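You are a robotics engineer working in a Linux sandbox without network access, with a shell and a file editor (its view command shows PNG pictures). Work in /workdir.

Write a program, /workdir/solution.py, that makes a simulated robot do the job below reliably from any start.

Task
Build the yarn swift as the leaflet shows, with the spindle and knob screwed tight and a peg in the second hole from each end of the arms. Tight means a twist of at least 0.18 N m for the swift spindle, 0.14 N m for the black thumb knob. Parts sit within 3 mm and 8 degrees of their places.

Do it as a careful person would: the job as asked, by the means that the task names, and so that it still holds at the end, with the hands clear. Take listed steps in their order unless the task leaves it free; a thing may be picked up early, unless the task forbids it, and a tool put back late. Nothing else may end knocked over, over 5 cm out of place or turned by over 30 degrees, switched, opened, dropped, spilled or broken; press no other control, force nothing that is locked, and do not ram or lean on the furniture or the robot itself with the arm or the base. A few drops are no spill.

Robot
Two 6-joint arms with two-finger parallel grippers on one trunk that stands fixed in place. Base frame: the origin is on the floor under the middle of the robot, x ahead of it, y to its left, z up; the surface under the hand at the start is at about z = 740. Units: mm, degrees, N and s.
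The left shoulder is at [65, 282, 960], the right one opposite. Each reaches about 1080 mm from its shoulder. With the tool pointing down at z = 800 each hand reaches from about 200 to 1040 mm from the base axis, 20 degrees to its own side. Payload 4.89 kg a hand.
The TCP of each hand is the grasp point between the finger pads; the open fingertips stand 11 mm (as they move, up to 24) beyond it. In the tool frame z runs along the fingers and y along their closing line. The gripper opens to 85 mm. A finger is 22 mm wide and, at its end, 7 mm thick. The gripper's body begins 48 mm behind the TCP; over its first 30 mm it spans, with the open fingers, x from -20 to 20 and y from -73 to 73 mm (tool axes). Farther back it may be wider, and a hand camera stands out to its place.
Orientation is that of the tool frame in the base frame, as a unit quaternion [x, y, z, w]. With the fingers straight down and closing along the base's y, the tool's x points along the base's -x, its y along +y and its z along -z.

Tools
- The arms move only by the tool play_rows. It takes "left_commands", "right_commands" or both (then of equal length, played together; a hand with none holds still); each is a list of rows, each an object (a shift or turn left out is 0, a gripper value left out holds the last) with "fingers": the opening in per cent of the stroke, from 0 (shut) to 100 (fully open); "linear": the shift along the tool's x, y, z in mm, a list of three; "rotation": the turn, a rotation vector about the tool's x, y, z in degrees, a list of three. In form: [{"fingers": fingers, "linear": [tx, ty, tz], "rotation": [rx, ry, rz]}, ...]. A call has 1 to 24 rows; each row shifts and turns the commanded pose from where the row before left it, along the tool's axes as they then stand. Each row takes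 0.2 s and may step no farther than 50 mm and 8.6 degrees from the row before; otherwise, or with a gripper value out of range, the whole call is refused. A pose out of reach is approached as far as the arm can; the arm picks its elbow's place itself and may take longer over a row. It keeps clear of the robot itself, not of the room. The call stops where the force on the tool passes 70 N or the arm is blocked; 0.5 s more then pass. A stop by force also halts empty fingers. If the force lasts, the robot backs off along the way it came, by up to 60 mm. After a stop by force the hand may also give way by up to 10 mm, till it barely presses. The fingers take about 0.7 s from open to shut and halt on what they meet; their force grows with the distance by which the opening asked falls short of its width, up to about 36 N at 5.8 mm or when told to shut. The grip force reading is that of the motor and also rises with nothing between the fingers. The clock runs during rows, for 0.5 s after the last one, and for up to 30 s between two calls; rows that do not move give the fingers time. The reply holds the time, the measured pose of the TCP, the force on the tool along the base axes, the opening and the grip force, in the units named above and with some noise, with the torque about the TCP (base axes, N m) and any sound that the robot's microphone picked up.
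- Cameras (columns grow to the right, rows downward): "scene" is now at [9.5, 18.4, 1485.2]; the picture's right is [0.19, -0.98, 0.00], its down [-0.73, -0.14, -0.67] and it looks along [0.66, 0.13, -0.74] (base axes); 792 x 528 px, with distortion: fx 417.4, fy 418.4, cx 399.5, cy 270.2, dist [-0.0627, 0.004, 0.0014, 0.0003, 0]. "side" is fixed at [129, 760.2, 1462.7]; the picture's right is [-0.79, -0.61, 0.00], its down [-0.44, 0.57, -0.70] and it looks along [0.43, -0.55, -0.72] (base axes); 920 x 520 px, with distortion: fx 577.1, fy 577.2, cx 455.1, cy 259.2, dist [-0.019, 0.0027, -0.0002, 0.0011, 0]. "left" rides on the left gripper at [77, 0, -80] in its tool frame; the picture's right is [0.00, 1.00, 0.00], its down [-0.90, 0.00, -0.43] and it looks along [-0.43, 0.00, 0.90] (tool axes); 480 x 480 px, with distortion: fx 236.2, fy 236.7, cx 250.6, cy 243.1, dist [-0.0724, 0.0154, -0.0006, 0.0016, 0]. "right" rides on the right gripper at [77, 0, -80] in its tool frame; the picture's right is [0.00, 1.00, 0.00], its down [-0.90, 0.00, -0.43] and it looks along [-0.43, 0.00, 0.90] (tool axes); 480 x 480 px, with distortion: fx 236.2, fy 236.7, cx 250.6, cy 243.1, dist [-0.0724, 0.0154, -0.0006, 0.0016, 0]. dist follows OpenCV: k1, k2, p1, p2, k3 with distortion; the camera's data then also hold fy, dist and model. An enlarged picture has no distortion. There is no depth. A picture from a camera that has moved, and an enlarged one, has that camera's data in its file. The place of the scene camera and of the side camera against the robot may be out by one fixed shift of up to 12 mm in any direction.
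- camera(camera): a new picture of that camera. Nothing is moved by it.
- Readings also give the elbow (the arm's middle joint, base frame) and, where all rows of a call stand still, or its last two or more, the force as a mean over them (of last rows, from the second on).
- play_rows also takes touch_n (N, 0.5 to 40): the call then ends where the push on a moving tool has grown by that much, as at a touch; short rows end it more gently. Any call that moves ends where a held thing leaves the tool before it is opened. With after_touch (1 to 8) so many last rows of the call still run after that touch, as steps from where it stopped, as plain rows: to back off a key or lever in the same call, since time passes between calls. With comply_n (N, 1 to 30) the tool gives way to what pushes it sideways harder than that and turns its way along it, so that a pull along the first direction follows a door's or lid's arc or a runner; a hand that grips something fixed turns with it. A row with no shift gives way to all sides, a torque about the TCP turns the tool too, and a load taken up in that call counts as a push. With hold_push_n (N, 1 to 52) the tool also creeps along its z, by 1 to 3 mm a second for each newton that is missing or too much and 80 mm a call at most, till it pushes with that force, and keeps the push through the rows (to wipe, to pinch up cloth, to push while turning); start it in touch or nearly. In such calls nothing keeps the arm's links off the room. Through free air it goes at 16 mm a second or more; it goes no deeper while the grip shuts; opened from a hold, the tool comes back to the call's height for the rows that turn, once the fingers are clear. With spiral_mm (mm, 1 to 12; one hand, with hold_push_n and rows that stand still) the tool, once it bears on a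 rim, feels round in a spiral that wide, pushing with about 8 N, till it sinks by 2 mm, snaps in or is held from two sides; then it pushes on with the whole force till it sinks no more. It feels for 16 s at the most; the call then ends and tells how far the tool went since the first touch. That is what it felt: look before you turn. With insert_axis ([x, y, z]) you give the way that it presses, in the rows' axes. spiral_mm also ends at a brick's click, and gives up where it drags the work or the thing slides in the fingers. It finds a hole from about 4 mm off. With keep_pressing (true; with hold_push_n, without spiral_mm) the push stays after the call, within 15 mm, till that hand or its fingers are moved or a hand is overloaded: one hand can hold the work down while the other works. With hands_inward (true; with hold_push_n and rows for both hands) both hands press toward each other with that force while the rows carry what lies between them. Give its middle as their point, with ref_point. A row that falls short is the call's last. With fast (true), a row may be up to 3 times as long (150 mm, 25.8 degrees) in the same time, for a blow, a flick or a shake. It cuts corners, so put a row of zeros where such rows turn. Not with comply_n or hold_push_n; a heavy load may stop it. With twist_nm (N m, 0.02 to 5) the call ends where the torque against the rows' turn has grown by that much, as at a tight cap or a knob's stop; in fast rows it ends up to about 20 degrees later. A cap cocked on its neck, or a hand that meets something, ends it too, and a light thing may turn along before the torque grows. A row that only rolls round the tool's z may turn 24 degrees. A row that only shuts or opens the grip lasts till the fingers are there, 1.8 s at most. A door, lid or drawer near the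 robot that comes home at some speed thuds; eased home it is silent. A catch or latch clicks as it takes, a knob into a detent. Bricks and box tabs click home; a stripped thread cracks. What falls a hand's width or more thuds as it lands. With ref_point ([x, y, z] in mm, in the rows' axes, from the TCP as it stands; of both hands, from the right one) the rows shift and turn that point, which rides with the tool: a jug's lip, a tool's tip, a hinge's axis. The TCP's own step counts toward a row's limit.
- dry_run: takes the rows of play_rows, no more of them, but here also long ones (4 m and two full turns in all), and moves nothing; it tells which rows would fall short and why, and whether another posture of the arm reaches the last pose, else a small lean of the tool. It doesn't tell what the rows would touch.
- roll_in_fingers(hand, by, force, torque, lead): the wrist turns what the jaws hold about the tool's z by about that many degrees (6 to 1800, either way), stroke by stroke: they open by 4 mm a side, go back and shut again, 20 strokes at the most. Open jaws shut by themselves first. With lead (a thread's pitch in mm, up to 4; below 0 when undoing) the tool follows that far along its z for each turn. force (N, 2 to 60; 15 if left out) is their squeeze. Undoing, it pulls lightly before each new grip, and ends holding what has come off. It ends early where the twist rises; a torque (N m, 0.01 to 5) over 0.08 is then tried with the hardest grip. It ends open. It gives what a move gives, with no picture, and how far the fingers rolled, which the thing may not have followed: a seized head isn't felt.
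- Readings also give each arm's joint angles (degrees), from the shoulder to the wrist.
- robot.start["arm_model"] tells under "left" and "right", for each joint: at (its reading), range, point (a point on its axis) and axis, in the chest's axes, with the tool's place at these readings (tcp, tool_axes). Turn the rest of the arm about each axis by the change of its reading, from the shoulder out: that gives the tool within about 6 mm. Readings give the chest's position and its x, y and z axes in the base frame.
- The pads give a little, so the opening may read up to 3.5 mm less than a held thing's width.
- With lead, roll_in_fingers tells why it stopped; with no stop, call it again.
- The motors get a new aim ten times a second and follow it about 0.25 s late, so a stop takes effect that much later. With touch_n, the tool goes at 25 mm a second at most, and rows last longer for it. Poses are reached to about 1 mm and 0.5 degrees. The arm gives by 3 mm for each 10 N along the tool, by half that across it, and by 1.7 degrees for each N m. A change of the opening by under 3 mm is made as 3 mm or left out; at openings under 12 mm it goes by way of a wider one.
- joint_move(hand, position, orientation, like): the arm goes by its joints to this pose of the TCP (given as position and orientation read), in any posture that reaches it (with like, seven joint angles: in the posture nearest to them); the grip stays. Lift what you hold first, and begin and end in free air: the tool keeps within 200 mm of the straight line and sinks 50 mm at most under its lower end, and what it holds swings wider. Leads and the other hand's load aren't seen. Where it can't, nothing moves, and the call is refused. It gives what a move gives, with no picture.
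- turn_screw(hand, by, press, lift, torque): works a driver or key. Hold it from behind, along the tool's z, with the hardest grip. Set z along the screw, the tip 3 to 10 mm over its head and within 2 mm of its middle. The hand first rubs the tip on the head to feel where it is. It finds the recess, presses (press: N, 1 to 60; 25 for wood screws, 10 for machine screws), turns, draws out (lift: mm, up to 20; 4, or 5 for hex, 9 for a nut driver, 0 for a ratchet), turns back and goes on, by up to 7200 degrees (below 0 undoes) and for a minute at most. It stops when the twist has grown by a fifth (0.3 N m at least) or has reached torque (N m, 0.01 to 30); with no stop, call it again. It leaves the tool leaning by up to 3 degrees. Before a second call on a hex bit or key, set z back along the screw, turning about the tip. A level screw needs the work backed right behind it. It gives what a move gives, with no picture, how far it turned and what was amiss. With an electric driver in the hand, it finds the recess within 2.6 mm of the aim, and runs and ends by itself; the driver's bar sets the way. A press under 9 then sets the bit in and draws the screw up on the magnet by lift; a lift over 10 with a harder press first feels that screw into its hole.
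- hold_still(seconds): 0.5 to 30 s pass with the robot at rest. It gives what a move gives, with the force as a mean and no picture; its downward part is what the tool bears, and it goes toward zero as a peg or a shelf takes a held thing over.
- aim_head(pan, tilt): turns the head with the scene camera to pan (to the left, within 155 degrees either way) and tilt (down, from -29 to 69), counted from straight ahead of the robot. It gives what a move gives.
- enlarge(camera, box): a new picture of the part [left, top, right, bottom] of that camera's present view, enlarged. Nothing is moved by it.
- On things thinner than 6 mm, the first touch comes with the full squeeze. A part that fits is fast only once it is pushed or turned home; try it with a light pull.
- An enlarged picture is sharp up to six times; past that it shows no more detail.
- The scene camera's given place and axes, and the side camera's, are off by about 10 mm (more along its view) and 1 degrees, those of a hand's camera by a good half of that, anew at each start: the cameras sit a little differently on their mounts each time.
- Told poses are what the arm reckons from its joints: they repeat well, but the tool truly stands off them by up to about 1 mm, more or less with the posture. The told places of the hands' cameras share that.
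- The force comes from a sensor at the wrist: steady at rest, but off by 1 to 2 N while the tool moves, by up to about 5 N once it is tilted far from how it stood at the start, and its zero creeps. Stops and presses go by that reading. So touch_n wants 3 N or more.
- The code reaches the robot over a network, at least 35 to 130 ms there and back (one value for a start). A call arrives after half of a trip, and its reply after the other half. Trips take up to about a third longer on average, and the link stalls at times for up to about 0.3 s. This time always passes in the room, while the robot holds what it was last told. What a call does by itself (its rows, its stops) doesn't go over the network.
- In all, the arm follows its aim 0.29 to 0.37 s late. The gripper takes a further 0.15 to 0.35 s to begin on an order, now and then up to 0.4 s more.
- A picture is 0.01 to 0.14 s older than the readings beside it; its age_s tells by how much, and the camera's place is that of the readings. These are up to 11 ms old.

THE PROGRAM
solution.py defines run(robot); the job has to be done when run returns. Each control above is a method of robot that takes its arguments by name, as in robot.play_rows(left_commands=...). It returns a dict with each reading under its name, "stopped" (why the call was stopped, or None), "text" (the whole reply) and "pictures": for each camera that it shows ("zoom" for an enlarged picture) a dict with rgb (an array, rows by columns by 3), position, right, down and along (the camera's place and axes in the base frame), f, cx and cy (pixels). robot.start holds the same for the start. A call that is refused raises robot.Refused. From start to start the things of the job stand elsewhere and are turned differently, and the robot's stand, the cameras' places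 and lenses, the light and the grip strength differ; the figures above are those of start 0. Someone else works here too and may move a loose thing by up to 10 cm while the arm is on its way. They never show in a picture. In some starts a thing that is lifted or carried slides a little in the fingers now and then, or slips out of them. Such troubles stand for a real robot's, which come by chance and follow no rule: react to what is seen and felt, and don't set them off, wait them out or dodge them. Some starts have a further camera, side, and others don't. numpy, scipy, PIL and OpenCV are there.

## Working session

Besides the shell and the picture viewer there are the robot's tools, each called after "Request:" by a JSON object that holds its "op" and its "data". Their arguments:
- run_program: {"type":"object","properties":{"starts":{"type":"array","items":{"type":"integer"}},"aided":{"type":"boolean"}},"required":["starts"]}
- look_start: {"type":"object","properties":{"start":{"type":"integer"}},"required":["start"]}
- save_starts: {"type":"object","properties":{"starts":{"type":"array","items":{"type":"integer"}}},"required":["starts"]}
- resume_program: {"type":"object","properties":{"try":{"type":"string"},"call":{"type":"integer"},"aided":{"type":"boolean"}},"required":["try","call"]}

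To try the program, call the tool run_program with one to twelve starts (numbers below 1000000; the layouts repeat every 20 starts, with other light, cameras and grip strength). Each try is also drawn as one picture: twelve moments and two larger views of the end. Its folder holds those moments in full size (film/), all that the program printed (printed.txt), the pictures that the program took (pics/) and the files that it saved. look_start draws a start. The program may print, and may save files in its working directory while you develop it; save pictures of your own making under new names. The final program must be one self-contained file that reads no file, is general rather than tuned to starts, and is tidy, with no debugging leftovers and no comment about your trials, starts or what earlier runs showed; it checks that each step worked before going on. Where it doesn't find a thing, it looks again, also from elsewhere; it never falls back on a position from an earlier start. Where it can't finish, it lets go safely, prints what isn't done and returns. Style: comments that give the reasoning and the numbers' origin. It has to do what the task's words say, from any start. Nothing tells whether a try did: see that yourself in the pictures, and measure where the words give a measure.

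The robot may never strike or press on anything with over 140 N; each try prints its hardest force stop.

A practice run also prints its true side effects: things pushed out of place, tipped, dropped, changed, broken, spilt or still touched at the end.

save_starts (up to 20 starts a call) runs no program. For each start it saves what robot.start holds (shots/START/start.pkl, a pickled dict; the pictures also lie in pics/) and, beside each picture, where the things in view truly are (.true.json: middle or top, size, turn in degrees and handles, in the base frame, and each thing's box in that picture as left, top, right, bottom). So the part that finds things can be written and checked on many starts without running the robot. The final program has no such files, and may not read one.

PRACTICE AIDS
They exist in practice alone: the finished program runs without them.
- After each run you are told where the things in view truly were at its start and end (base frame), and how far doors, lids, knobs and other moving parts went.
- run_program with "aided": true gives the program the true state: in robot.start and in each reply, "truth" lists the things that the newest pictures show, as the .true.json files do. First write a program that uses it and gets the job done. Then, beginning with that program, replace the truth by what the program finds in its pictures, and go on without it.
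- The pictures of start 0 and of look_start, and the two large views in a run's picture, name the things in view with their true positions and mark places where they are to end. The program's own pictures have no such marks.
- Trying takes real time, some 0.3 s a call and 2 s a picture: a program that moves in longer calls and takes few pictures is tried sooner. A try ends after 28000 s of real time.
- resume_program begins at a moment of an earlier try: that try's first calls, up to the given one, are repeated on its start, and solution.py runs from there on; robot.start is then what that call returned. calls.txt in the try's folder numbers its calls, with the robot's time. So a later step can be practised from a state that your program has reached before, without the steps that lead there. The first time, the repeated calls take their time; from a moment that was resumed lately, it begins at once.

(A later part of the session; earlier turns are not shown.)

```bash
cd /workdir && sed -n 1,420p src/f_job.py
```

```text
# ------------------------------------------------------------------ building

# Heights of the parts' undersides in the finished swift: sums of the parts'
# heights, the half-laps sharing one level.
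SEATS = {part: TABLE + height for part, height in (
    (NOTCHED_FOOT, 0), (CROSS_FOOT, 0), (SPINDLE, 2), (SPACER, 40), (RING, 62),
    (PALE_ARM, 71), (DARK_ARM, 71), (WASHER, 89), (KNOB, 99), (PEG, 73))}
FEET_TOP, ARMS_TOP, ROD_TOP = TABLE + 24, TABLE + 89, TABLE + 110

# How each part goes in, in heights of its underside: where it meets the swift,
# where it is safely engaged and would fall home by itself, and how low it is
# carried.  mark is the feature aimed at, and touch the force that ends the way.
Way = namedtuple("Way", "mouth engaged end mark touch")
WAYS = {part: Way(ROD_TOP, ROD_TOP - 8, SEATS[part], ROD_TIP, 5) for part in (SPACER, RING, PALE_ARM, WASHER)}
WAYS[CROSS_FOOT] = Way(FEET_TOP, FEET_TOP - 15, SEATS[CROSS_FOOT], None, 5)
WAYS[DARK_ARM] = Way(ROD_TOP, ROD_TOP - 17, SEATS[DARK_ARM], ROD_TIP, 5)  # its bore begins 9 up, over its notch
WAYS[SPINDLE] = Way(FEET_TOP, FEET_TOP - 7, SEATS[SPINDLE] + 5, FOOT_HOLE, 4)
WAYS[KNOB] = Way(ROD_TOP, ROD_TOP - 1.5, SEATS[KNOB] + 6.5, ROD_TIP, 4)
WAYS[PEG] = Way(ARMS_TOP, ARMS_TOP - 12, SEATS[PEG] + 1.5, PEG_HOLE, 3)

# Both threads (M6 and M8) take six turns.  The twist aimed at is about twice
# the task's figure, since the wrist's reading includes friction.  The base holds
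# 0.034 N m on the table for each newton of weight and press, which sets the press.
Thread = namedtuple("Thread", "pitch needed aim press")
THREADS = {SPINDLE: Thread(1.0, 0.18, 0.40, 10.0), KNOB: Thread(1.25, 0.14, 0.29, 5.0)}
TURNS = 6
STROKE_YAWS = 145.0, -120.0  # keeps the last joint inside its range of 175 either way


class Builder(Bench):
    """Puts the swift together."""

    stuck = None              # the pose of a part that has stopped short on the swift
    side_error = np.zeros(3)  # by how much the waiting left camera is off at the swift

    # ---- the place to build on

    def choose_site(self):
        """The place on the bare table with the most room for the cross of arms."""
        foot = self.loose[NOTCHED_FOOT][0]
        view, _ = self.survey(self.left, (min(foot.p[0], 650) - 20, foot.p[1], TABLE + 400), BARS)
        free = look_up(view.mask("table"), view.project(self.GROUND)) > 0.5
        # The foot's own place counts as free, with the strip that its height hides.
        u, v, _ = np.moveaxis(np.abs(foot.inverse().points(self.GROUND)), 2, 0)
        free |= (u < NOTCHED_FOOT.length / 2 + 18) & (v < NOTCHED_FOOT.width / 2 + 16)
        # Lying diagonally, the cross needs the least width between the boards.
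        span = int(PALE_ARM.length / 2 / np.sqrt(2) / self.CELL)
        cross = np.eye(2 * span + 1, dtype=np.uint8)
        room = cv2.erode(room_in(free, self.CELL), cross | cross[::-1])
        # 25 mm of room is a must and 60 is plenty; in between, room is traded
        # for the right hand's reach, which ends near 880.
        far = np.linalg.norm((self.GROUND - self.right.base)[..., :2], axis=-1)
        merit = (3 * np.minimum(room, 25) + 0.3 * np.minimum(room, 60) + 0.05 * room
                 - 0.5 * np.maximum(far - 800, 0) - 0.06 * np.linalg.norm(self.GROUND - [520, 0, TABLE], axis=-1))
        best = np.unravel_index(merit.argmax(), merit.shape)
        if room[best] < 15:
            raise Trouble("there is no room on the table to build")
        return self.GROUND[best]

    # ---- the swift so far

    def note(self, part, pose):
        """Records a part in the swift; all the others share its axis."""
        self.built[part] = pose
        for other, known in self.built.items():
            self.built[other] = Pose(at_height(pose.p, known.p[2]), known.R)

    def check(self, hand, part, spread=8.0, spin=8.0):
        """Measures a part of the swift again in its seat; tells whether it is there."""
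        known = self.built[part]
        pose, quality = fit(part, [hand.view_of(part, known)], known,
                            (spread, spread, 0, 0, 0, 0 if part.round else spin), effort=int(300 * spread))
        if quality > GOOD:
            self.note(part, pose)
        return quality > GOOD

    def look_over(self, hand, part):
        """Looks at a part of the swift from above, and from farther if it has shifted."""
        for height, spread, spin in ((110, 8, 8), (220, 30, 45)):
            self.hover(hand, Pose(self.built[part].points(Z * part.height) + [45, 0, height], downward()))
            if self.check(hand, part, spread, spin):
                return True
        return False

    def follow_feet(self):
        """Notes how far the feet have turned along with a screw, which is clockwise."""
        foot = self.built[NOTCHED_FOOT]
        pose, quality = fit(NOTCHED_FOOT, [self.left.view(foot.p, 330)], foot @ upright((0, 0, 0), -35),
                            (5, 5, 0, 0, 0, 42), effort=6000)
        if quality > 0.25:
            for part, across in ((NOTCHED_FOOT, 0), (CROSS_FOOT, 90)):
                self.built[part] = upright(foot.p, pose.yaw + across)

    def is_seated(self, part, seat, slack=3.0):
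        """Whether two views show a part in its seat; if so, it is recorded there."""
        hand, lean = self.hand_for(part), 0 if part.round else 6
        self.built[part] = seat
        for _ in range(2):
            known = self.built[part].shifted(Z * 3)
            pose, quality = fit(part, self.stereo(hand, part, known), known,
                                (8, 8, 11, lean, lean, lean), effort=6000)
            if quality > GOOD or not self.look_over(hand, part):
                break
        del self.built[part]
        if quality <= GOOD:
            return False
        askew = not part.round and abs(wrap(pose.yaw - seat.yaw, 180)) > 4.5
        if abs(pose.p[2] - seat.p[2]) > slack or pose.tilt > 5.5 or askew:
            self.stuck = pose
            return False
        self.note(part, upright(at_height(pose.p, seat.p[2]), pose.yaw))
        return True

    # ---- setting parts in

    def watch(self, hole, mark):
        """Measures the lower end of a held spindle or peg from the side.

        The hand's own camera cannot tell a tilt toward itself from a slide.  The
        left camera can; it is first lined up on the hole, which cancels its errors.
        """
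        hand, side = self.right, self.left.view(hole.p + Z * 30, 110)
        seen, quality = fit(mark, [side], hole, (6, 6, 0, 0, 0, 0), Pose(hole.p, side.camera.R), effort=1500)
        if quality > 0.45:
            self.side_error = seen.p - hole.p
        side.camera = side.camera.shifted(-self.side_error)
        pose, quality = fit(hand.part.lower_end(42), [side], hand.load, (7, 0, 9, 0, 6, 0),
                            Pose(hand.load.p, hand.pose.R), effort=6000)
        if quality > 0.4:
            hand.held = hand.pose.inverse() @ pose

    def aim(self, hand, below, goal):
        """The held part's pose in the mouth, from a last look; None if the swift has shifted."""
        part, way = hand.part, WAYS[hand.part]
        hand.measure_grip()
        if not part.tall and not self.check(hand, below):
            return None
        mouth = Pose(at_height(goal().p, way.mouth), goal().R)
        if way.mark:
            spread = 6 if part.tall else 2.5
            seen, quality = fit(way.mark, [hand.view(mouth.p, 60)], mouth, (spread, spread, 0, 0, 0, 0), effort=1200)
            if quality < 0.5:
                return None if part.tall else mouth
            mouth = seen
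            if part.tall:
                self.watch(mouth, way.mark)
        return mouth

    def approach(self, hand, below, goal, yaw, shift, spin=0.0):
        """Lines the held part up just over its mouth; goal() is reckoned from the part `below`."""
        part = hand.part
        # A disc or a bar is first held to one side, where it does not hide its target.
        aside = turn(Z * yaw) @ ([0, 0, 0] if part.tall else [45, 0, 0] if part.round else [0, 55, 0])
        for _ in range(4):
            over = Pose(at_height(goal().p, WAYS[part].mouth + 25) + aside, goal().R)
            self.hover(hand, hand.holding_pose(over, yaw))
            mouth = self.aim(hand, below, goal)
            if mouth:
                mouth = mouth.shifted(shift) @ upright((0, 0, 0), spin)
                hand.go(hand.holding_pose(mouth.shifted(Z * 15), yaw))
                hand.land(mouth.p + Z * 8)
                return
            if not self.look_over(hand, below):
                raise GiveUp(f"the {below.name} is no longer in its place")
        raise Trouble(f"the place for the {part.name} cannot be made out")

    def insert(self, part, below, goal, yaw=0.0):
        """Lowers the held part into the swift under a touch guard."""
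        hand, way = self.hand_for(part), WAYS[part]
        # Should it meet the rim, it tries round about; the first steps lie
        # along the tool's x, in which the camera judges the part least well.
        for dx, dy, spin in ((0, 0, 0), (0, 0, 0), (1.5, 0, 1), (-1.5, 0, -1), (0, 1.5, 0), (0, -1.5, 0),
                             (3, 0, 2), (-3, 0, -2)):
            self.approach(hand, below, goal, yaw, turn(Z * yaw) @ [dx, dy, 0], spin)
            # Slowly through the mouth and onto the seat; a disc goes faster in between.
            for z, step in ((way.mouth - 6, 1.2), (way.end + 4, 4.0 if part.round else 1.2), (way.end, 1.0)):
                z = max(z, way.end)
                if hand.load.p[2] > z + 0.8 and hand.lower(z, step, touch_n=way.touch):
                    break
            if hand.load.p[2] < way.engaged:
                return
            print(f"the {part.name} stopped {hand.load.p[2] - way.end:.0f} mm short; trying again")
            hand.lower(way.mouth + 14, 3.0)
        raise Trouble(f"the {part.name} does not go in")

    def insert_peg(self, arm, end, yaw):
        """Eases the held peg all the way into its hole.

        The loose arms tip under 0.6 N at the hole, far below any touch guard, and
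        a jolt shakes the other pegs out.  So the peg is not dropped in, and goes
        down in short steps with the force read at rest after each.  It is aimed
        a little outward: a tipping arm moves its hole that way, and frees itself.
        """
        hand, way = self.right, WAYS[PEG]
        shift = self.built[arm].R @ X * end * 0.5
        for _ in range(8):
            self.approach(hand, arm, lambda: self.hole(arm, end), yaw, shift)
            hand.lower(way.mouth, 1.5)
            free = hand.feel()
            for z in way.mouth - np.array([2, 3.3, 4.6, 6.5, 9, 12, way.mouth - way.end]):
                touched = hand.lower(z, 0.7, touch_n=way.touch)
                push = hand.feel() - free
                if touched or np.linalg.norm(push[:2]) > 0.7 or push[2] > 1.1:
                    break
            else:
                return
            print("the peg rubs in its hole; trying again")
            hand.lower(way.mouth + 2, 0.7)
            hand.lower(way.mouth + 14, 4.0)
            shift = shift + 0.7 * unit(push * [1, 1, 0])
        raise Trouble("the peg does not go in")

    def attempt(self, part, place, is_there, lean=0.0):
        """Fetches a part, places it and looks for it in its place, anew after any trouble."""
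        hand = self.hand_for(part)
        for _ in range(8):
            stuck, self.stuck, carried = self.stuck, None, False
            try:
                if stuck:
                    grasps = self.standing_grasps(part, stuck, lean)
                    self.pick(hand, part, stuck, self.plan_grasp(hand, part, stuck, grasps))
                else:
                    self.fetch(part, lean)
                carried = True
                place()
            except Trouble as trouble:
                print(f"{trouble}; starting this step again")
                if isinstance(trouble, Slipped):
                    self.lost[part] = self.working.pose.p
                self.recover(self.working)
                self.use(hand)
            if carried or stuck:
                left_at = hand.pose.p
                if is_there():
                    return
                print(f"the {part.name} is not in its place")
                self.lost.setdefault(part, left_at)
        raise GiveUp(f"the {part.name} could not be fitted")

    def recover(self, hand):
        """Puts back what the hand still holds, and raises the hand."""
        part = hand.part
        try:
            if part:
                hand.go(hand.pose.shifted(Z * 15), 5.0)
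                self.set_down(hand, *hand.origin)
                self.note_loose(part, hand.origin[0])
        except Trouble as trouble:
            print(trouble)
        hand.open(hand.width + 14)
        hand.go(Pose(at_height(hand.pose.p, max(hand.pose.p[2], TABLE + 230)), hand.pose.R), 20.0)

    def retry(self, action):
        for _ in range(4):
            try:
                return action()
            except Trouble as trouble:
                print(f"{trouble}; trying again")
                last = trouble
        raise GiveUp(str(last))

    # ---- screwing

    def run_down(self, part, turns):
        """Spins a screw down in strokes of the wrist until it seats, in about that many turns.

        The twist stop of 0.07 N m lies under the 0.1 at which the thin rod slips
        in the fingers.
        """
        hand, pitch, (width, (level,)) = self.right, THREADS[part].pitch, GRIPS[part]

        def grip(turned):
            z = SEATS[part] + pitch * max(turns - turned, 0) + level + reach(width)
            return Pose(at_height(self.built[part].p, z), downward(yaw_of(hand.pose)))

        hand.open(width + 20)
        self.travel(hand, Pose(at_height(self.built[part].p, ROD_TOP + 60), downward()))
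        if hand.go(grip(0), 4.0, touch_n=6):
            raise Trouble(f"the fingers cannot get round the {part.name}")
        turned = 0.0
        while turned < turns + 1.5:
            hand.go(grip(turned), 5.0)
            hand.play(hand.roll(STROKE_YAWS[0]) + [{}, {"fingers": 0}])
            if abs(hand.width - width) > 3:
                raise Trouble(f"the {part.name} is not between the fingers")
            # Half a millimetre more than the thread's lead keeps about 2 N on it.
            hand.play([{"linear": [0, 0, 0.75 * pitch + 0.5]}])
            # A stop takes 0.3 s, so the last strokes are slow; one that comes
            # well before the seat can be there is only a jolt.
            last = turned > turns - 1.0
            for _ in range(3):
                stopped = hand.play(hand.roll(STROKE_YAWS[1], 11.5 if last else 23), twist_nm=0.07 if last else 0.12)
                stroke = (STROKE_YAWS[0] - yaw_of(hand.pose)) / 360
                seated = stopped and turned + stroke > turns - 0.15
                if seated or not stopped:
                    break
            turned += max(stroke, 0.3)
            hand.open(width + 12)
            if seated:
                break
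        self.lift_off()

    def lift_off(self):
        """Raises the open right hand over the rod and turns it back."""
        hand = self.right
        hand.go(Pose(at_height(hand.pose.p, ROD_TOP + 55), hand.pose.R), 20.0)
        hand.go(Pose(hand.pose.p, downward(yaw_of(hand.pose))))
        hand.play(hand.roll(0.0))

    def tighten(self, part):
        """Twists a seated screw tight while pressing the base down; returns the twist."""
        hand, thread, known = self.right, THREADS[part], self.built[part]
        if part is SPINDLE:
            # By its knurled collar; the hand leans so that the rod passes the palm.
            # The fingers' lower corners are then 3.5 mm over the feet.
            width, centre, pitch, inset, give = 25.2, known.points(Z * 36), -25, 6.5, 2.2
        else:
            width, centre, pitch, inset, give = 30, known.points(Z * 10), 0, 6.0, 3.0
        tool = backed(Pose(centre, downward(90, pitch)), reach(width) - inset)
        hand.open(width + 16)
        self.travel(hand, Pose(at_height(tool.p, ROD_TOP + 45), tool.R))
        hand.settle(tool.shifted(Z * 20))
        if hand.go(tool, 3.0, touch_n=6):
            raise Trouble(f"the fingers cannot get round the {part.name}")
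        force, torque = np.mean([(hand.feel(), hand.torque) for _ in range(2)], axis=0)
        hand.shut()
        twists, best, total = [0.0], 0.0, 0.0
        # It ends at the aim; or if nothing resists; or once the fingers slip round,
        # whereby they creep down and would come to rub on what lies below.
        while best < thread.aim and total < (66 if best > 0.09 else 24) and hand.pose.p[2] > tool.p[2] - give:
            missing = np.clip(thread.press - (hand.force - force)[2], -6, 8)
            # The arm yields 0.3 mm a newton along the tool and half that across it.
            press = {"linear": (np.array([0.15, 0.15, 0.3]) * (hand.pose.R.T @ (-Z * missing))).tolist()}
            angle = 0 if missing > 4 and len(twists) < 4 else 3 if max(twists[-2:]) > 0.1 else 6
            hand.play([press] + (hand.swing(centre, -angle) if angle else []) + [{}] * 3)
            lever = np.cross(hand.pose.p - centre, hand.force - force) / 1000
            twists.append(float((hand.torque - torque + lever)[2]))
            best, total = max(best, np.mean(twists[-2:])), total + angle
        hand.open(width + 16)
        self.lift_off()
        return best

    # ---- the leaflet's steps

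    def lay_foot(self):
        """The notched foot goes to a clear place, notch up; it also serves to calibrate the cameras."""
        hand = self.left
        self.survey(self.right, (600, -250, TABLE + 440), SMALL)
        # The foot may lie on a board or on the table, so its height is in doubt at first.
        self.retry(lambda: self.calibrate(hand, self.find(NOTCHED_FOOT), 6.0))
        self.find(NOTCHED_FOOT)
        site = self.retry(self.choose_site)

        def place():
            yaw = 45.0 if yaw_of(hand.pose) > 0 else -45.0
            # Across first and round afterward, so that its ends sweep over bare table.
            self.travel(hand, hand.pose.shifted((site - hand.load.p) * [1, 1, 0]))
            hand.measure_grip()
            self.set_down(hand, upright(site, yaw), yaw)

        def is_there():
            seated = self.is_seated(NOTCHED_FOOT, upright(site, 45.0 if hand.origin[1] > 0 else -45.0))
            if seated and np.linalg.norm(self.built[NOTCHED_FOOT].p - site) > 10:
                del self.built[NOTCHED_FOOT]
            return NOTCHED_FOOT in self.built

        self.attempt(NOTCHED_FOOT, place, is_there)
        for hand in (self.right, self.left):
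            self.note(NOTCHED_FOOT, self.retry(lambda: self.calibrate(hand, self.built[NOTCHED_FOOT], 0.5)))

    def stack(self, part, below, along=None, across=0.0):
        """Sets a part onto the swift; a bar lies along or across the bar `along`."""
        def goal():
            return upright(at_height(self.built[below].p, SEATS[part]), self.built[along].yaw + across if along else 0)

        def place():
            self.insert(part, below, goal, 0.0 if part.round else wrap(goal().yaw, 180))
            self.let_go(self.hand_for(part))

        self.attempt(part, place, lambda: self.is_seated(part, goal()))

    def screw_in(self, part, below):
        hand, thread = self.right, THREADS[part]

        def home():
            return upright(at_height(self.built[below].p, SEATS[part]))

        def place():
            nonlocal turns
            # The spindle is held square to the left camera; the knob so that a long stroke follows.
            self.insert(part, below, home, 0.0 if part is SPINDLE else 120.0)
            # The thread is started before letting go, by a short stroke if the hand is slanted.
            start = yaw_of(hand.pose)
            angle = -45 if hand.pose.tilt < 155 else STROKE_YAWS[1] - start
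            hand.play(hand.swing(hand.load.p, angle, sink=0.5 - thread.pitch * angle / 240), twist_nm=0.3)
            turns = TURNS - (start - yaw_of(hand.pose)) / 360
            self.let_go(hand)
            self.lift_off()

        turns = TURNS
        self.attempt(part, place, lambda: self.is_seated(part, home().shifted(Z * turns * thread.pitch), slack=5.0))
        self.note(part, upright(at_height(self.built[part].p, SEATS[part])))
        for tries in range(6):
            try:
                if turns:
                    self.run_down(part, turns)
                twist = self.tighten(part) if self.look_over(hand, part) else 0.0
                self.follow_feet()
                # Weak fingers slip before the aim; after a second go, a fifth to spare will do.
                if twist > (1.2 if tries else 1.6) * thread.needed and self.is_seated(part, home()):
                    print(f"the {part.name} is tight at {twist:.2f} N m")
                    return
                print(f"the {part.name} is not tight yet")
                turns = 0.0 if 0.12 < twist and not self.stuck else 0.2
            except Trouble as trouble:
                print(f"{trouble}; trying again")
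                self.recover(hand)
                turns = min(turns, 2.0)
```

```bash
cd /workdir && sed -n 421,900p src/f_job.py; cat src/z_debug.py
```

```text
            self.built.setdefault(part, home())
            self.stuck = None
            self.look_over(hand, part)
        raise GiveUp(f"the {part.name} does not come tight")

    def look_over_arms(self):
        if not (self.look_over(self.right, DARK_ARM) and self.look_over(self.right, PALE_ARM)):
            raise GiveUp("the arms are no longer in their place")

    def square_arms(self):
        """Swings the arms back over the feet, as in the leaflet, if tightening has turned them."""
        hand = self.right
        for _ in range(3):
            self.look_over_arms()
            arm = self.built[PALE_ARM]
            angle = wrap(self.built[NOTCHED_FOOT].yaw - arm.yaw, 180)
            if abs(angle) < 3:
                return
            # By the end nearest the hand's shoulder, between two holes and 5 mm above its underside.
            ends = [arm @ upright((0, 0, 0), spin) for spin in (0, 90, 180, 270)]
            end = min(ends, key=lambda pose: np.linalg.norm(pose.points(X * 100) - hand.base))
            tool = backed(Pose(end.points([111, 0, 5]), downward(wrap(end.yaw, 180))), reach(PALE_ARM.width))
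            hand.open(PALE_ARM.width + 16)
            self.travel(hand, tool.shifted(Z * 35))
            if not hand.go(tool, 4.0, touch_n=5):
                hand.shut()
                hand.play(hand.swing(arm.p, angle, step=2.0))
                hand.open(PALE_ARM.width + 16)
                for part in (PALE_ARM, DARK_ARM):
                    self.built[part] = self.built[part] @ upright((0, 0, 0), angle)
            hand.go(hand.pose.shifted(Z * 50))
        self.look_over_arms()

    def hole(self, arm, end):
        return upright(at_height(self.built[arm].points(X * end * SECOND_HOLE), SEATS[PEG]))

    def peg_is_in(self, arm, end):
        """Whether a peg stands down in that hole; if so, it is recorded.

        The left camera looks first; where something is in its way, the right one.
        """
        hole = self.pegs[arm, end] = self.hole(arm, end)
        view = self.left.view(hole.points(Z * 65), 150)
        pose, quality = fit(PEG, [view], hole.shifted(self.side_error), (7, 14, 0, 0, 0, 4),
                            Pose(hole.p, view.camera.R), effort=4000)
        if quality < 0.5 or abs(pose.p[2] - self.side_error[2] - hole.p[2]) > 2.5:
            pose, quality = fit(PEG, self.stereo(self.right, PEG, hole), hole, (12, 12, 16, 0, 0, 0), effort=5000)
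            if quality < 0.45 or pose.p[2] - hole.p[2] > 3:
                self.stuck = pose if quality > 0.45 else None
                del self.pegs[arm, end]
        return (arm, end) in self.pegs

    def set_peg(self, arm, end):
        hand = self.right
        # For a hole beyond the reach of an upright hand the fingers point outward.
        tool = Pose(self.hole(arm, end).p + Z * 125, downward())
        excess = np.linalg.norm(hand.overreach(tool))
        lean = min(np.degrees(excess / 200), 32.0)
        yaw = heading(tool.p - hand.base) if excess else 0.0

        def place():
            self.insert_peg(arm, end, yaw)
            self.let_go(hand)

        self.attempt(PEG, place, lambda: self.peg_is_in(arm, end), lean)

    def set_pegs(self):
        """The holes farthest from the pegs' board come first, so that no peg is passed over."""
        self.square_arms()
        holes = [(arm, end) for arm in (PALE_ARM, DARK_ARM) for end in (1, -1)]
        holes.sort(key=lambda hole: -self.hole(*hole).p @ [0.3, 1, 0])
        for _ in range(4):
            for hole in holes:
                if hole not in self.pegs:
                    self.set_peg(*hole)
            self.look_over_arms()
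            self.park(self.right)
            if all([self.peg_is_in(*hole) for hole in holes]):
                return
            self.stuck, self.lost[PEG] = None, self.built[KNOB].p
        raise GiveUp("not all pegs stay in their holes")

    def steps(self):
        return [("lay the notched foot", self.lay_foot),
                ("fit the cross foot", lambda: self.stack(CROSS_FOOT, NOTCHED_FOOT, NOTCHED_FOOT, 90)),
                ("screw in the spindle", lambda: self.screw_in(SPINDLE, CROSS_FOOT)),
                ("slide on the spacer", lambda: self.stack(SPACER, SPINDLE)),
                ("slide on the nylon ring", lambda: self.stack(RING, SPACER)),
                ("slide on the pale arm", lambda: self.stack(PALE_ARM, RING, NOTCHED_FOOT)),
                ("fit the dark arm", lambda: self.stack(DARK_ARM, PALE_ARM, PALE_ARM, 90)),
                ("slide on the washer", lambda: self.stack(WASHER, DARK_ARM)),
                ("screw on the knob", lambda: self.screw_in(KNOB, WASHER)),
                ("set the four pegs", self.set_pegs)]


def run(robot):
    builder = Builder(robot)
    steps = builder.steps()
    for number, (name, step) in enumerate(steps):
        try:
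            step()
            print(f"done: {name}")
        except (GiveUp, Trouble, robot.Refused) as reason:
            print(f"stopped, because {reason}")
            print("not done: " + "; ".join(later[0] for later in steps[number:]))
            break
    for hand in (builder.right, builder.left):
        try:
            builder.recover(hand)
            builder.park(hand)
        except (Trouble, robot.Refused) as reason:
            print(f"the {hand.side} hand stays where it is, because {reason}")


# ---- practice-only instrumentation
import pickle, time, traceback, sys, os
np.set_printoptions(precision=1,suppress=True,linewidth=200)
LOG=open('log.txt','w'); NOW={'t':0,'calls':0,'n':0,'k':0}; FITS=open('fits00.pkl','wb')
def log(*a): 
    _print('%6.1f c%d'%(NOW['t'],NOW['calls']),*a,file=LOG,flush=True)
_print=print
def print(*a):
    log('>>>',*a)
    if not str(a[0]).startswith('done') or 'pegs' in a[0]: _print('%.0f'%NOW['t'],*a)
def pp(p): return '%s tilt %.1f yaw %.1f'%(p.p,p.tilt,p.yaw if p.tilt<45 else heading(p.axis))
_View=View.__init__
def _v(self,picture,mount):
    _View(self,picture,mount); self.raw={k:v for k,v in picture.items() if k!='rgb'}; self.call=NOW['calls']; self.truth=NOW.get('truth',[])
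View.__init__=_v
_correct=View.correct
def _c(self,mount): _correct(self,mount); self.mount=np.array(mount)
View.correct=_c
TRUE={'notched foot':'notched','cross foot':'cross','pale arm':'pale','dark arm':'dark','spacer':'spacer','nylon ring':'ring','brass washer':'washer','thumb knob':'knob','spindle':'spindle','peg':'peg'}
def err(part,pose):
    A=NOW.get('truth',[]); get=lambda k:[t for t in A if k in t['name'].split()]
    if part in (ROD_TIP,FOOT_HOLE,PEG_HOLE):
        P=[np.array(t['centre']) for t in get('spindle' if part is ROD_TIP else 'notched')] if part is not PEG_HOLE else [t['centre']+turn(Z*t['yaw'])@X*s*128 for t in get('pale')+get('dark') for s in (1,-1)]
        return '| ERR %s'%min(((pose.p-p)[:2] for p in P),key=np.linalg.norm) if P else ''
    h={'peg':106,'spindle':108}.get(part.name,part.height)
    c=pose.points(Z*h/2); T=get(TRUE.get(part.name,'#'))
    if not T: return ''
    t=min(T,key=lambda t:np.linalg.norm(c-t['centre']))
    return '| ERR %s tilt %s'%(c-t['centre'],t['tilt'])+('' if part.round else ' dyaw %.1f'%wrap(pose.yaw-t['yaw'],180))
def dump(**d):
    global FITS
    if FITS.tell()>25e6: NOW['k']+=1; FITS=open('fits%02d.pkl'%NOW['k'],'wb')
    pickle.dump(d,FITS); FITS.flush()
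def pack(v): return (v.raw,v.mount,v.call,cv2.imencode('.jpg',v.rgb.astype(np.uint8),[1,97,cv2.IMWRITE_JPEG_SAMPLING_FACTOR,cv2.IMWRITE_JPEG_SAMPLING_FACTOR_444])[1])
_fit=fit
def fit(part,views,guess,spread,frame=None,effort=2500):
    pose,q=_fit(part,views,guess,spread,frame,effort); who=sys._getframe(1).f_code.co_name
    if who not in('spot','calibrate'):
        NOW['n']+=1
        log('  fit#%d'%NOW['n'],who,part.name,'q %.2f'%q,pp(pose),'d',pose.p-guess.p,err(part,pose))
        name=[k+e for k,v in list(globals().items()) if isinstance(v,(Bar,Round)) for e,m in (('',v),('.bare',v.bare)) if m is part] or [part.name.upper()+'.lower_end(42)']
        dump(n=NOW['n'],who=who,part=name[0],views=[pack(v) for v in views],cams=[tuple(v.camera) for v in views],guess=tuple(guess),spread=spread,frame=frame and tuple(frame),pose=tuple(pose),q=q,effort=effort,truth=views[-1].truth)
    return pose,q
_spot=spot
def spot(part,view,level,spread,lying=False,count=4):
    r=_spot(part,view,level,spread,lying,count); log('    spot',part.name,'lying' if lying else '%.0f'%level,['%.2f@%.0f,%.0f'%(m,*middle(part,p).p[:2]) for m,p in r[:5] if m>0.15]); return r
def wrap_method(cls,name,after):
    f=getattr(cls,name)
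    def g(self,*a,**k):
        r=f(self,*a,**k); after(self,r,*a,**k); return r
    setattr(cls,name,g)
def _play(h,r,rows,**o):
    if 'twist_nm' in o or r or len(rows)<7 and rows[-1]=={} and rows[0]!={}: log('      ',h.side[0],o,'STOP' if r else '','p',h.pose.p,'yaw %.1f'%yaw_of(h.pose),'F',h.force,'Tz %.2f w %.1f'%(h.torque[2],h.width))
wrap_method(Hand,'play',_play)
def _survey(b,r,h,p,parts): NOW['n']+=1; log('  survey#%d'%NOW['n'],h.side,h.pose.p); dump(n=NOW['n'],who='survey',views=[pack(r[0])],truth=r[0].truth)
wrap_method(Bench,'survey',_survey)
wrap_method(Hand,'land',lambda h,r,p:(NOW.update(aim=p),log('       land off',h.load.p-p)))
wrap_method(Hand,'lower',lambda h,r,z,step,**o:log('       lower %.1f off'%z,h.load.p-at_height(NOW['aim'],z),'STOP' if r else '',h.force))
wrap_method(Hand,'feel',lambda h,r:log('       feel',r))
wrap_method(Hand,'shut',lambda h,r:log('  shut w',h.width,h.pose.p))
wrap_method(Builder,'follow_feet',lambda b,r:log('  yaws',[(k,t['yaw']) for k in ('notched','pale','spindle','knob') for t in NOW.get('truth',[]) if k in t['name'].split()]))
wrap_method(Bench,'calibrate',lambda b,r,h,f,d:log('  mount',h.side,np.round(h.mount,2).tolist(),pp(r)))
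wrap_method(Bench,'plan_grasp',lambda b,r,h,part,pose,g:log('  no grasp',h.side,part.name,pp(pose)) if r is None else log('  grasp',h.side,part.name,pp(pose),'tool yaw %.0f lean %.0f'%(yaw_of(r[0]),180-r[0].tilt),'open',r[1],'clear %.1f'%clearance(r[0],hand_boxes(r[1]),b.obstacles(but=pose))))
wrap_method(Hand,'measure_grip',lambda h,r:log('  held',h.held.p,'axis',h.held.R[:2,2]*57.3))
wrap_method(Builder,'watch',lambda b,r,*a:log('  held',b.right.held.p,'axis',b.right.held.R[:2,2]*57.3))
wrap_method(Builder,'choose_site',lambda b,r:log('  site',r))
wrap_method(Bench,'clear_place',lambda b,r,h:log('  clear place',r))
class Counted:
    def __init__(s,r): s.r=r; s.start=r.start; s.Refused=r.Refused
    def __getattr__(s,n):
        def f(**k):
            r=getattr(s.r,n)(**k); NOW['calls']+=1; NOW['t']=r.get('t',NOW['t'])
            if r.get('truth'): NOW['truth']=r['truth']
            if r.get('stopped') and 'as was asked' not in r['stopped'] and 'torque grew' not in r['stopped']: log('  STOPPED',r['stopped'][:200])
            extra=[l for l in r['text'].split('\n') if n=='play_rows' and not l.startswith(('left','right','t:','chest','head','stopped'))]
            if extra: log('  TEXT',[e[:200] for e in extra])
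            return r
        return f
START=int(os.getcwd().split('start')[-1]) if 'start' in os.getcwd() else -1
_run=run
def run(robot):
    t0=time.time(); c0=time.process_time()
    try: _run(Counted(robot))
    except Exception: log(traceback.format_exc()); raise
    finally: log('real',time.time()-t0,'cpu',time.process_time()-c0)
```

```bash
cd /workdir && sed -n 108,190p src/e_bench.py; cat src/c_vision.py
```

```text
            return
        self.park(self.other(hand))
        if hand is self.right and NOTCHED_FOOT in self.built:
            # Pitched like this, its own fingers hide nothing up to the pegs' tops.
            axes, camera = downward(-90, -45), self.built[NOTCHED_FOOT].p + [0, 450, 330]
            self.left.open()
            self.travel(self.left, Pose(camera - axes @ self.left.eye.p, axes))
        self.working = hand

    # ---- finding

    def survey(self, hand, place, parts):
        """Looks down from `place` and notes where those parts lie."""
        self.use(hand)
        hand.open()
        self.hover(hand, Pose(np.array(place, float), downward()))
        view, seen = hand.view(), {}
        for part, pose in self.fixed():
            view.blank(part, pose)
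        for part in parts:
            if part in self.built:
                continue
            level = TABLE + (SOCKETED if part.tall else BOARD / 2) + part.height / 2
            spread = (4, 4, 0, 0, 0, 0) if part.tall else (4, 4, 4, 15, 15, 0) if part.round else (8, 6, 6, 0, 3, 3)
            seen[part] = self.sift(part, spot(part, view, level, spread, count=8 if part in (PEG, KNOB) else 4))
            likely = [pose for merit, pose in seen[part] if merit > LIKELY]
            if likely:
                self.loose[part] = likely[:4 - len(self.pegs) if part is PEG else 1]
        return view, seen

    def sift(self, part, sightings):
        """Drops faint sightings, and those of a knob that are really of a black socket."""
        sockets = self.sockets + self.loose[PEG] + self.loose[SPINDLE] if part is KNOB else []
        return [(merit, pose) for merit, pose in sightings if merit > POSSIBLE
                and all(np.linalg.norm((middle(part, pose).p - socket.p)[:2]) > 21 for socket in sockets)]

    def spot_fallen(self, part, view):
        """Sightings of a part on its side, or on top of something else."""
        for other, pose in self.things():
            if other is not part:
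                view.blank(other, pose)
        found = []
        if part in TOPPLING:
            spread = (4, 4, 8, 6, 14, 0) if part.tall else (4, 4, 4, 15, 15, 0)
            found += spot(part, view, TABLE + BOARD + part.width / 2, spread, lying=True, count=8)
        if not part.tall:
            spread = (4, 4, 14, 25, 25, 0) if part.round else (14, 8, 20, 10, 14, 4)
            for level in (25, 55, 85):
                found += spot(part, view, TABLE + level + part.height / 2, spread, count=2)
        return self.sift(part, found)

    def lookouts(self, part):
        """Hands and places to look from: where it fell, over the parts last seen, then all over.

        The camera sees from 20 degrees behind the vertical to 37 ahead, so the
        hand stands short of the farthest part.
        """
        own = self.hand_for(part)
        if part in self.lost:
            yield own, at_height(self.lost[part], TABLE + 330)
        known = np.array([pose.p for other in (SMALL if part.round else BARS) for pose in self.loose[other]])
        if len(known):
            far, centre = known[:, 0].max(), (known.min(0) + known.max(0)) / 2
            if part.round:
                yield own, (min(far - 105, centre[0] + 40), centre[1], TABLE + 330)
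            else:
                yield own, (centre[0], centre[1], TABLE + 400)
        for hand in (own, self.other(own)):
            for x, y, z in ((600, 250, 440), (480, -150, 340), (720, -150, 340), (720, 100, 340),
                            (480, 100, 340), (480, 420, 340), (720, 400, 340)):
                yield hand, (x, hand.outward * y, TABLE + z)

    def stereo(self, hand, part, guess):
        """Two pictures from either side of a part, 130 mm apart."""
        yaw = 0.0 if part.round else wrap(guess.yaw, 180)
        standing = part.tall and guess.tilt < 45
        top = guess.points(Z * part.height) if standing else middle(part, guess).p + Z * 10
        sides = [top + turn(Z * yaw) @ [30, side, 70 if standing else 120] for side in (65, -65)]
        views = []
        for place in sorted(sides, key=lambda p: np.linalg.norm(p - hand.pose.p)):
            self.hover(hand, Pose(place, downward(yaw)))
            views.append(hand.view_of(part, guess))
        return views

# -------------------------------------------------------------------- vision

# Ranges of log brightness, log red/blue and log green excess, each counted
# from the green table in the same picture, which cancels exposure and cast.
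COLOURS = {
    "table": ((-1.0, -0.16, -0.045), (0.5, 0.16, 0.06)),
    "board": ((-0.75, -0.12, -0.17), (-0.15, 0.12, -0.06)),
    "pale": ((-0.6, 0.26, -0.10), (0.6, 0.80, 0.02)),
    "dark": ((-1.4, 0.14, -0.22), (-0.1, 0.85, -0.11)),
    "white": ((0.02, -0.12, -0.16), (0.9, 0.16, -0.06)),
    "steel": ((-0.19, -0.12, -0.16), (0.9, 0.20, -0.06)),
    "brass": ((-1.0, 0.55, 0.02), (0.7, 2.00, 0.60)),
    "black": ((-1.7, -0.12, -0.17), (-0.55, 0.12, -0.06)),
}
FINGER_ROW = 290  # below this row of a whole picture the hand's own fingers show


class View:
    """A picture, with its camera's place corrected for the mounting error."""

    def __init__(self, picture, mount):
        self.rgb = np.asarray(picture["rgb"], np.float32)
        self.told = Pose(np.array(picture["position"], float),
                         np.column_stack([picture[k] for k in ("right", "down", "along")]))
        self.focal = np.array([picture["f"], picture.get("fy", picture["f"])], np.float32)
        self.centre = np.array([picture["cx"], picture["cy"]], np.float32)
        self.dist = [float(k) for k in picture.get("dist", [0.0] * 5)]
        self.fields, self.masks = {}, {}
        self.correct(mount)

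    def correct(self, mount):
        self.camera = self.told @ Pose(mount[:3], turn(mount[3:]))

    def pixels(self, q):
        """Pixels of points given in the camera's own axes (OpenCV lens model)."""
        k1, k2, p1, p2 = self.dist[:4]
        depth = np.maximum(q[..., 2], 1.0)
        a, b = q[..., 0] / depth, q[..., 1] / depth
        r = np.minimum(a * a + b * b, 4.0)
        k = 1 + r * (k1 + k2 * r)
        return (self.centre[0] + self.focal[0] * (a * k + 2 * p1 * a * b + p2 * (r + 2 * a * a)),
                self.centre[1] + self.focal[1] * (b * k + 2 * p2 * a * b + p1 * (r + 2 * b * b)))

    def project(self, points):
        return self.pixels((points - self.camera.p) @ self.camera.R)

    def place(self, local, places, axes):
        """Pixels of a part's points for a whole stack of trial poses."""
        axes = (self.camera.R.T @ axes).astype(np.float32)
        places = ((places - self.camera.p) @ self.camera.R).astype(np.float32)
        return self.pixels(places[:, None] + local.astype(np.float32) @ axes.transpose(0, 2, 1))

    def edges(self, blur):
        """Edge direction as (cos, sin) of twice the gradient's angle.

        Dividing by the strongest gradient nearby makes faint and bold edges
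        count alike and peak on the edge itself; the floor, a multiple of the
        median, keeps the grain of the picture from counting as an edge.
        """
        blur = max(0.7, round(blur * 4) / 4)
        if blur not in self.fields:
            image = cv2.GaussianBlur(np.sqrt(self.rgb), (0, 0), blur)
            # Dark wood differs from the grey board in hue more than in brightness.
            image -= 0.75 * image.mean(2, keepdims=True)
            gx, gy = (cv2.Sobel(image, cv2.CV_32F, *order) for order in ((1, 0), (0, 1)))
            xx, xy, yy = ((a * b).sum(2) for a, b in ((gx, gx), (gx, gy), (gy, gy)))
            reach = 2 * int(1.5 * blur + 0.5) + 1
            scale = cv2.dilate(xx + yy, np.ones((reach, reach))) + 4 * np.median(xx + yy) + 1e-3
            self.fields[blur] = np.dstack([xx - yy, 2 * xy]) / scale[..., None]
        return self.fields[blur]

    def mask(self, colour):
        """1 where a whole picture shows that colour within the table's outline."""
        if not self.masks:
            red, green, blue = cv2.split(np.log(cv2.GaussianBlur(self.rgb, (0, 0), 0.9) + 8))
            tone = np.dstack([green, red - blue, green - (red + blue) / 2])
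            greenish = (tone[..., 2] > 0.07) & (red < green + 0.03) & (green > 4.2)
            if greenish.any():
                tone -= np.median(tone[greenish], axis=0)
            found = {name: cv2.inRange(tone, *limits) // 255 for name, limits in COLOURS.items()}
            table = cv2.morphologyEx(found["table"], cv2.MORPH_OPEN, np.ones((9, 9)))
            within = np.zeros_like(table)
            if table.any():
                cv2.fillConvexPoly(within, cv2.convexHull(cv2.findNonZero(table)), 1)
            within[FINGER_ROW:] = 0
            self.masks = {name: (m * within).astype(np.float32) for name, m in found.items()}
        return self.masks[colour]

    def blank(self, part, pose):
        """Takes a thing that is accounted for out of the mask of its colour."""
        points = pose.points(part.body())
        if ((points - self.camera.p) @ self.camera.axis).min() > 10:
            hull = cv2.convexHull(np.column_stack(self.project(points)).round().astype(np.int32))
            cv2.fillConvexPoly(self.mask(part.colour), hull, 0)


def look_up(image, pixels):
    """Bilinear values of an image at 2-D arrays of pixels; 0 outside it."""
    u, v = (np.asarray(c, np.float32) for c in pixels)
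    step = 30000  # remap takes no more rows than 32767
    return np.concatenate([cv2.remap(image, u[i:i + step], v[i:i + step], cv2.INTER_LINEAR)
                           for i in range(0, len(u), step)])


def facing(view, places, axes):
    """The same poses, each spun about its z so that x points at the camera."""
    up = axes[:, :, 2]
    side = unit(np.cross(up, view.camera.p - places + 1e-3 * X))
    return np.stack([np.cross(side, up), side, up], axis=2)


def visible_outline(part, view, pose):
    """The part's outline, less what the part itself hides."""
    if part.round:
        pose = Pose(pose.p, facing(view, pose.p[None], pose.R[None])[0])
    eye = pose.inverse().points(view.camera.p)
    outline = part.outline(eye)
    sights = outline[:, None, :3] + unit(eye - outline[:, None, :3]) * np.arange(1, 70, 1.0)[:, None]
    hidden = part.contains(sights).any(1)
    return outline if hidden.all() else outline[~hidden]


def edge_match(part, outline, view, places, axes, blurs):
    """For each trial pose and outline point, how well a picture edge runs there.

    blurs are in mm on the part.  Also tells which points lie in the picture.
    """
    if part.round:
        axes = facing(view, places, axes)
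    u, v = view.place(outline[:, :3], places, axes)
    du, dv = view.place(outline[:, :3] + outline[:, 3:], places, axes)
    du, dv = du - u, dv - v
    per_mm = view.focal[0] / np.linalg.norm((places + axes @ Z * part.height / 2).mean(0) - view.camera.p)
    field = sum(look_up(view.edges(b * per_mm), (u, v)) for b in blurs) / len(blurs)
    match = (field[..., 0] * (dv * dv - du * du) - field[..., 1] * 2 * du * dv) / (du * du + dv * dv + 1e-6)
    rows, columns = view.rgb.shape[:2]
    return np.maximum(match, 0), (u > 0) & (u < columns - 1) & (v > 0) & (v < rows - 1)


def quality_of(part, view, pose):
    """The mean match of the outline in one picture, from 0 to 1."""
    match, seen = edge_match(part, visible_outline(part, view, pose), view, pose.p[None], pose.R[None], (0.6,))
    return float(match[seen].sum() / max(seen.sum(), 0.4 * seen.size))


def colour_match(part, view, places, axes):
    """Share of the part that has its colour, less that of its surroundings."""
    patches = part.patches(lying=tilt_of(axes[0, :, 2]) > 45)
    if part.round:
        axes = facing(view, places, axes)
    inside, outside = (look_up(view.mask(part.colour), view.place(local, places, axes)).mean(1) for local in patches)
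    if part.colour == "black":  # it shines in places, and its shadow is black too
        return 0.5 + 0.5 * inside - 0.15 * outside
    return inside - 0.7 * outside


def evolve(score, trials, keep, rounds):
    """Differential evolution from the best of many trials; best first."""
    values = score(trials)
    order = np.argsort(-values)[:keep]
    trials, values = trials[order], values[order]
    for _ in range(rounds):
        leaders = trials[RANDOM.integers(keep // 6, size=keep)]
        a, b = trials[RANDOM.integers(keep, size=(2, keep))]
        bred = trials + 0.6 * (leaders - trials) + RANDOM.uniform(0.3, 0.9, (keep, 1)) * (a - b)
        new = score(bred)
        trials, values = np.where((new > values)[:, None], bred, trials), np.maximum(new, values)
        order = np.argsort(-values)
        trials, values = trials[order], values[order]
    return trials


def fit(part, views, guess, spread, frame=None, effort=2500):
    """The pose near `guess` whose outline best lies on the pictures' edges.

    spread gives the range of three shifts and three turns along the axes of
    `frame` (the top of the part, if left out); zero holds one fixed.  Returns
    the pose and its quality: the mean match, from 0 to 1, in the worst view.
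    """
    frame = frame or guess.moved(Z * part.height)
    spread = np.array(spread, float)

    def poses(trials):
        moves = trials * spread
        turns = turn(moves[:, 3:] @ frame.R.T)
        return frame.p + moves[:, :3] @ frame.R.T + turns @ (guess.p - frame.p), turns @ guess.R

    def best(trials):
        return Pose(*(stack[0] for stack in poses(trials[:1])))

    def scorer(near, blurs):
        outlines = [visible_outline(part, view, near) for view in views]

        def score(trials):
            places, axes = poses(trials)
            match = sum(edge_match(part, outline, view, places, axes, blurs)[0].mean(1)
                        for outline, view in zip(outlines, views))
            # A weak pull toward the guess settles what the views leave open.
            beyond = np.maximum(np.abs(trials) - 1, 0).sum(1)
            return match / len(views) - 0.02 * (trials ** 2).sum(1) - beyond
        return score

    free = spread > 0
    # Wide edges first, to find the right basin; then sharp ones, for precision.
    trials = evolve(scorer(guess, (1.5, 0.6)), RANDOM.uniform(-1, 1, (effort, 6)) * free, 96, 20)
    sharp = scorer(best(trials), (0.6, 0.3))
    pose = best(evolve(sharp, trials[:30].repeat(10, 0) + RANDOM.normal(0, 0.05, (300, 6)) * free, 60, 25))
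    return pose, min(quality_of(part, view, pose) for view in views)


def candidates(part, view, level, lying, count):
    """Likely poses of a part with its middle at height `level`, from a grid search."""
    step = 4.0 if not part.round else 3.0 if lying and part.tall else 2.0
    x, y = np.meshgrid(np.arange(-480, 480, step), np.arange(-480, 480, step))
    middles = np.column_stack([x.ravel(), y.ravel(), np.zeros(x.size)]) + at_height(view.camera.p, level)
    # Only places with the colour close by are worth a test.
    coloured = middles + (0 if lying else part.patches()[0].mean(0) - Z * part.height / 2)
    near = cv2.dilate(view.mask(part.colour), np.ones((7, 7)))
    middles = middles[look_up(near, view.project(coloured[:, None]))[:, 0] > 0.5]
    if not len(middles):
        return []
    if lying:
        turns = [turn(Z * yaw) @ turn(Y * 90) for yaw in (range(0, 360, 6) if part.tall else range(0, 180, 20))]
    else:
        turns = [turn(Z * yaw) for yaw in ([0] if part.round else range(-90, 90, 3))]
    scores = np.array([colour_match(part, view, middles - R[:, 2] * part.height / 2, np.tile(R, (len(middles), 1, 1)))
                       for R in turns])
    best, axes = scores.max(0), np.array(turns)[scores.argmax(0)]
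    places = middles - axes[:, :, 2] * part.height / 2
    if part.round and not lying:  # shadows blur a small part's colour, but not its rim
        outline = visible_outline(part, view, upright(at_height(view.camera.p, places[0, 2]) + X * 100))
        best *= 2 * edge_match(part, outline, view, places, axes, (1.5,))[0].mean(1)
    found = []
    while len(found) < count and best.max() > 0.2:
        k = best.argmax()
        found.append(Pose(places[k], axes[k]))
        best[np.linalg.norm(places - places[k], axis=1) < 30] = 0
    return found


def spot(part, view, level, spread, lying=False, count=4):
    """Sightings of a part in one whole picture as (merit, pose), best first."""
    found = []
    for guess in candidates(part, view, level, lying, count):
        if lying:
            pose, quality = fit(part.bare, [view], guess, spread, middle(part, guess), effort=1200)
        else:
            pose, quality = fit(part, [view], guess, spread, effort=600)
        found.append((quality * float(colour_match(part, view, pose.p[None], pose.R[None])[0]), pose))
    return sorted(found, key=lambda pair: -pair[0])


def solve_mount(views, marks, height, doubt):
    """The camera's mounting error from sightings of one point.

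    marks are that point's pixels in the views; its height is known to within
    `doubt`.  The priors are the errors that the robot's description gives:
    about 6 mm and 0.6 degrees.  Returns the mount, the point and each view's
    leftover error in mm.
    """
    def misses(values):
        result = []
        for view, mark in zip(views, marks):
            view.correct(values[:6])
            scale = np.linalg.norm(values[6:] - view.camera.p) / view.focal[0]
            result.append((np.array(view.project(values[6:])) - mark) * scale)
        return np.array(result)

    def residuals(values):
        return np.r_[misses(values).ravel() / 0.2, values[:3] / 6, values[3:6] / 0.6, (values[8] - height) / doubt]

    start = np.r_[np.zeros(6), at_height(views[0].told.p, height)]
    values = least_squares(residuals, least_squares(residuals, start).x, loss="soft_l1").x
    return values[:6], values[6:], np.linalg.norm(misses(values), axis=1)
```

Request:
{"op": "run_program", "data": {"starts": [3,11], "aided": true}}

```text
start 3: the program ran to its end; ended at 1159 s after 791 calls; force stops 0; side effects: none; picture: runs/022_start3/film.png
truly, at the start (base frame, mm): notched swift foot middle [565.0, 173.0, 752.0], turned -32.0 degrees; swift cross foot middle [531.0, 414.0, 758.0], turned 3.0 degrees; wooden spacer middle [509.0, -174.0, 757.0], turned 109.0 degrees; nylon bearing ring middle [382.0, -31.0, 750.0], turned -104.0 degrees; brass washer middle [399.0, -214.0, 750.0], turned -159.0 degrees; pale swift arm middle [524.0, 574.0, 755.0], turned 3.0 degrees; dark swift arm middle [528.0, 494.0, 755.0], turned 3.0 degrees; yarn peg middle [653.0, -41.0, 800.0], turned -86.0 degrees; yarn peg middle [658.0, -115.0, 800.0], turned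 -86.0 degrees; yarn peg middle [664.0, -190.0, 800.0], turned -86.0 degrees; yarn peg middle [584.0, -196.0, 800.0], turned -86.0 degrees; swift spindle middle [573.0, -47.0, 801.0], turned -86.0 degrees; black thumb knob middle [433.0, -292.0, 750.0], turned -13.0 degrees; parts board middle [544.0, -124.0, 754.0], turned -86.0 degrees; leaflet middle [869.0, 239.0, 873.0], turned -89.0 degrees; parts board middle [528.0, 494.0, 743.0], turned -87.0 degrees
truly, at the end (base frame, mm): notched swift foot middle [509.0, 179.0, 752.0], turned -55.0 degrees; swift cross foot middle [509.0, 179.0, 752.0], turned 36.0 degrees; wooden spacer middle [509.0, 179.0, 791.0], turned 100.0 degrees; nylon bearing ring middle [509.0, 180.0, 806.0], turned -107.0 degrees; brass washer middle [509.0, 179.0, 833.0], turned -160.0 degrees; pale swift arm middle [509.0, 179.0, 820.0], turned -56.0 degrees; dark swift arm middle [509.0, 179.0, 820.0], turned 35.0 degrees; yarn peg middle [614.0, 252.0, 866.0], turned -33.0 degrees; yarn peg middle [439.0, 285.0, 866.0], turned -83.0 degrees; yarn peg middle [580.0, 73.0, 866.0], turned -83.0 degrees; yarn peg middle [404.0, 106.0, 866.0], turned -82.0 degrees; swift spindle middle [509.0, 179.0, 796.0], turned -108.0 degrees; black thumb knob middle [509.0, 179.0, 849.0], turned 27.0 degrees; parts board middle [528.0, 494.0, 743.0], turned -87.0 degrees
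388 the spindle is tight at 0.37 N m
470 the nylon ring stopped 47 mm short; trying again
843 the thumb knob is tight at 0.30 N m
910 the peg rubs in its hole; trying again
1048 the peg rubs in its hole; trying again
1148 done: set the four pegs

start 11: the program ran to its end; ended at 1179 s after 773 calls; force stops 0; side effects: none; picture: runs/022_start11/film.png
truly, at the start (base frame, mm): notched swift foot middle [726.0, 231.0, 752.0], turned -4.0 degrees; swift cross foot middle [759.0, 365.0, 757.0], turned 157.0 degrees; wooden spacer middle [596.0, -125.0, 757.0], turned -164.0 degrees; nylon bearing ring middle [592.0, -63.0, 750.0], turned -12.0 degrees; brass washer middle [593.0, -282.0, 744.0], turned 98.0 degrees; pale swift arm middle [760.0, 623.0, 753.0], turned 6.0 degrees; dark swift arm middle [745.0, 490.0, 755.0], turned 0.0 degrees; yarn peg middle [849.0, -63.0, 800.0], turned -97.0 degrees; yarn peg middle [839.0, -138.0, 800.0], turned -97.0 degrees; yarn peg middle [830.0, -212.0, 800.0], turned -97.0 degrees; yarn peg middle [751.0, -202.0, 800.0], turned -97.0 degrees; swift spindle middle [769.0, -53.0, 801.0], turned -97.0 degrees; black thumb knob middle [608.0, -211.0, 756.0], turned -3.0 degrees; parts board middle [725.0, -123.0, 754.0], turned -97.0 degrees; parts board middle [745.0, 490.0, 743.0], turned -90.0 degrees
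truly, at the end (base frame, mm): notched swift foot middle [673.0, 143.0, 752.0], turned -58.0 degrees; swift cross foot middle [673.0, 142.0, 752.0], turned -148.0 degrees; wooden spacer middle [673.0, 143.0, 791.0], turned -173.0 degrees; nylon bearing ring middle [673.0, 143.0, 806.0], turned -16.0 degrees; brass washer middle [673.0, 142.0, 833.0], turned 99.0 degrees; pale swift arm middle [673.0, 143.0, 820.0], turned -59.0 degrees; dark swift arm middle [673.0, 143.0, 820.0], turned 33.0 degrees; yarn peg middle [781.0, 212.0, 866.0], turned -57.0 degrees; yarn peg middle [606.0, 252.0, 866.0], turned -101.0 degrees; yarn peg middle [566.0, 74.0, 866.0], turned -100.0 degrees; yarn peg middle [740.0, 33.0, 866.0], turned -102.0 degrees; swift spindle middle [673.0, 143.0, 796.0], turned 107.0 degrees; black thumb knob middle [673.0, 142.0, 849.0], turned 108.0 degrees; parts board middle [745.0, 490.0, 743.0], turned -90.0 degrees
180 the cross foot stopped 17 mm short; trying again
435 the spindle is tight at 0.33 N m
903 the thumb knob is tight at 0.32 N m
1169 done: set the four pegs
```

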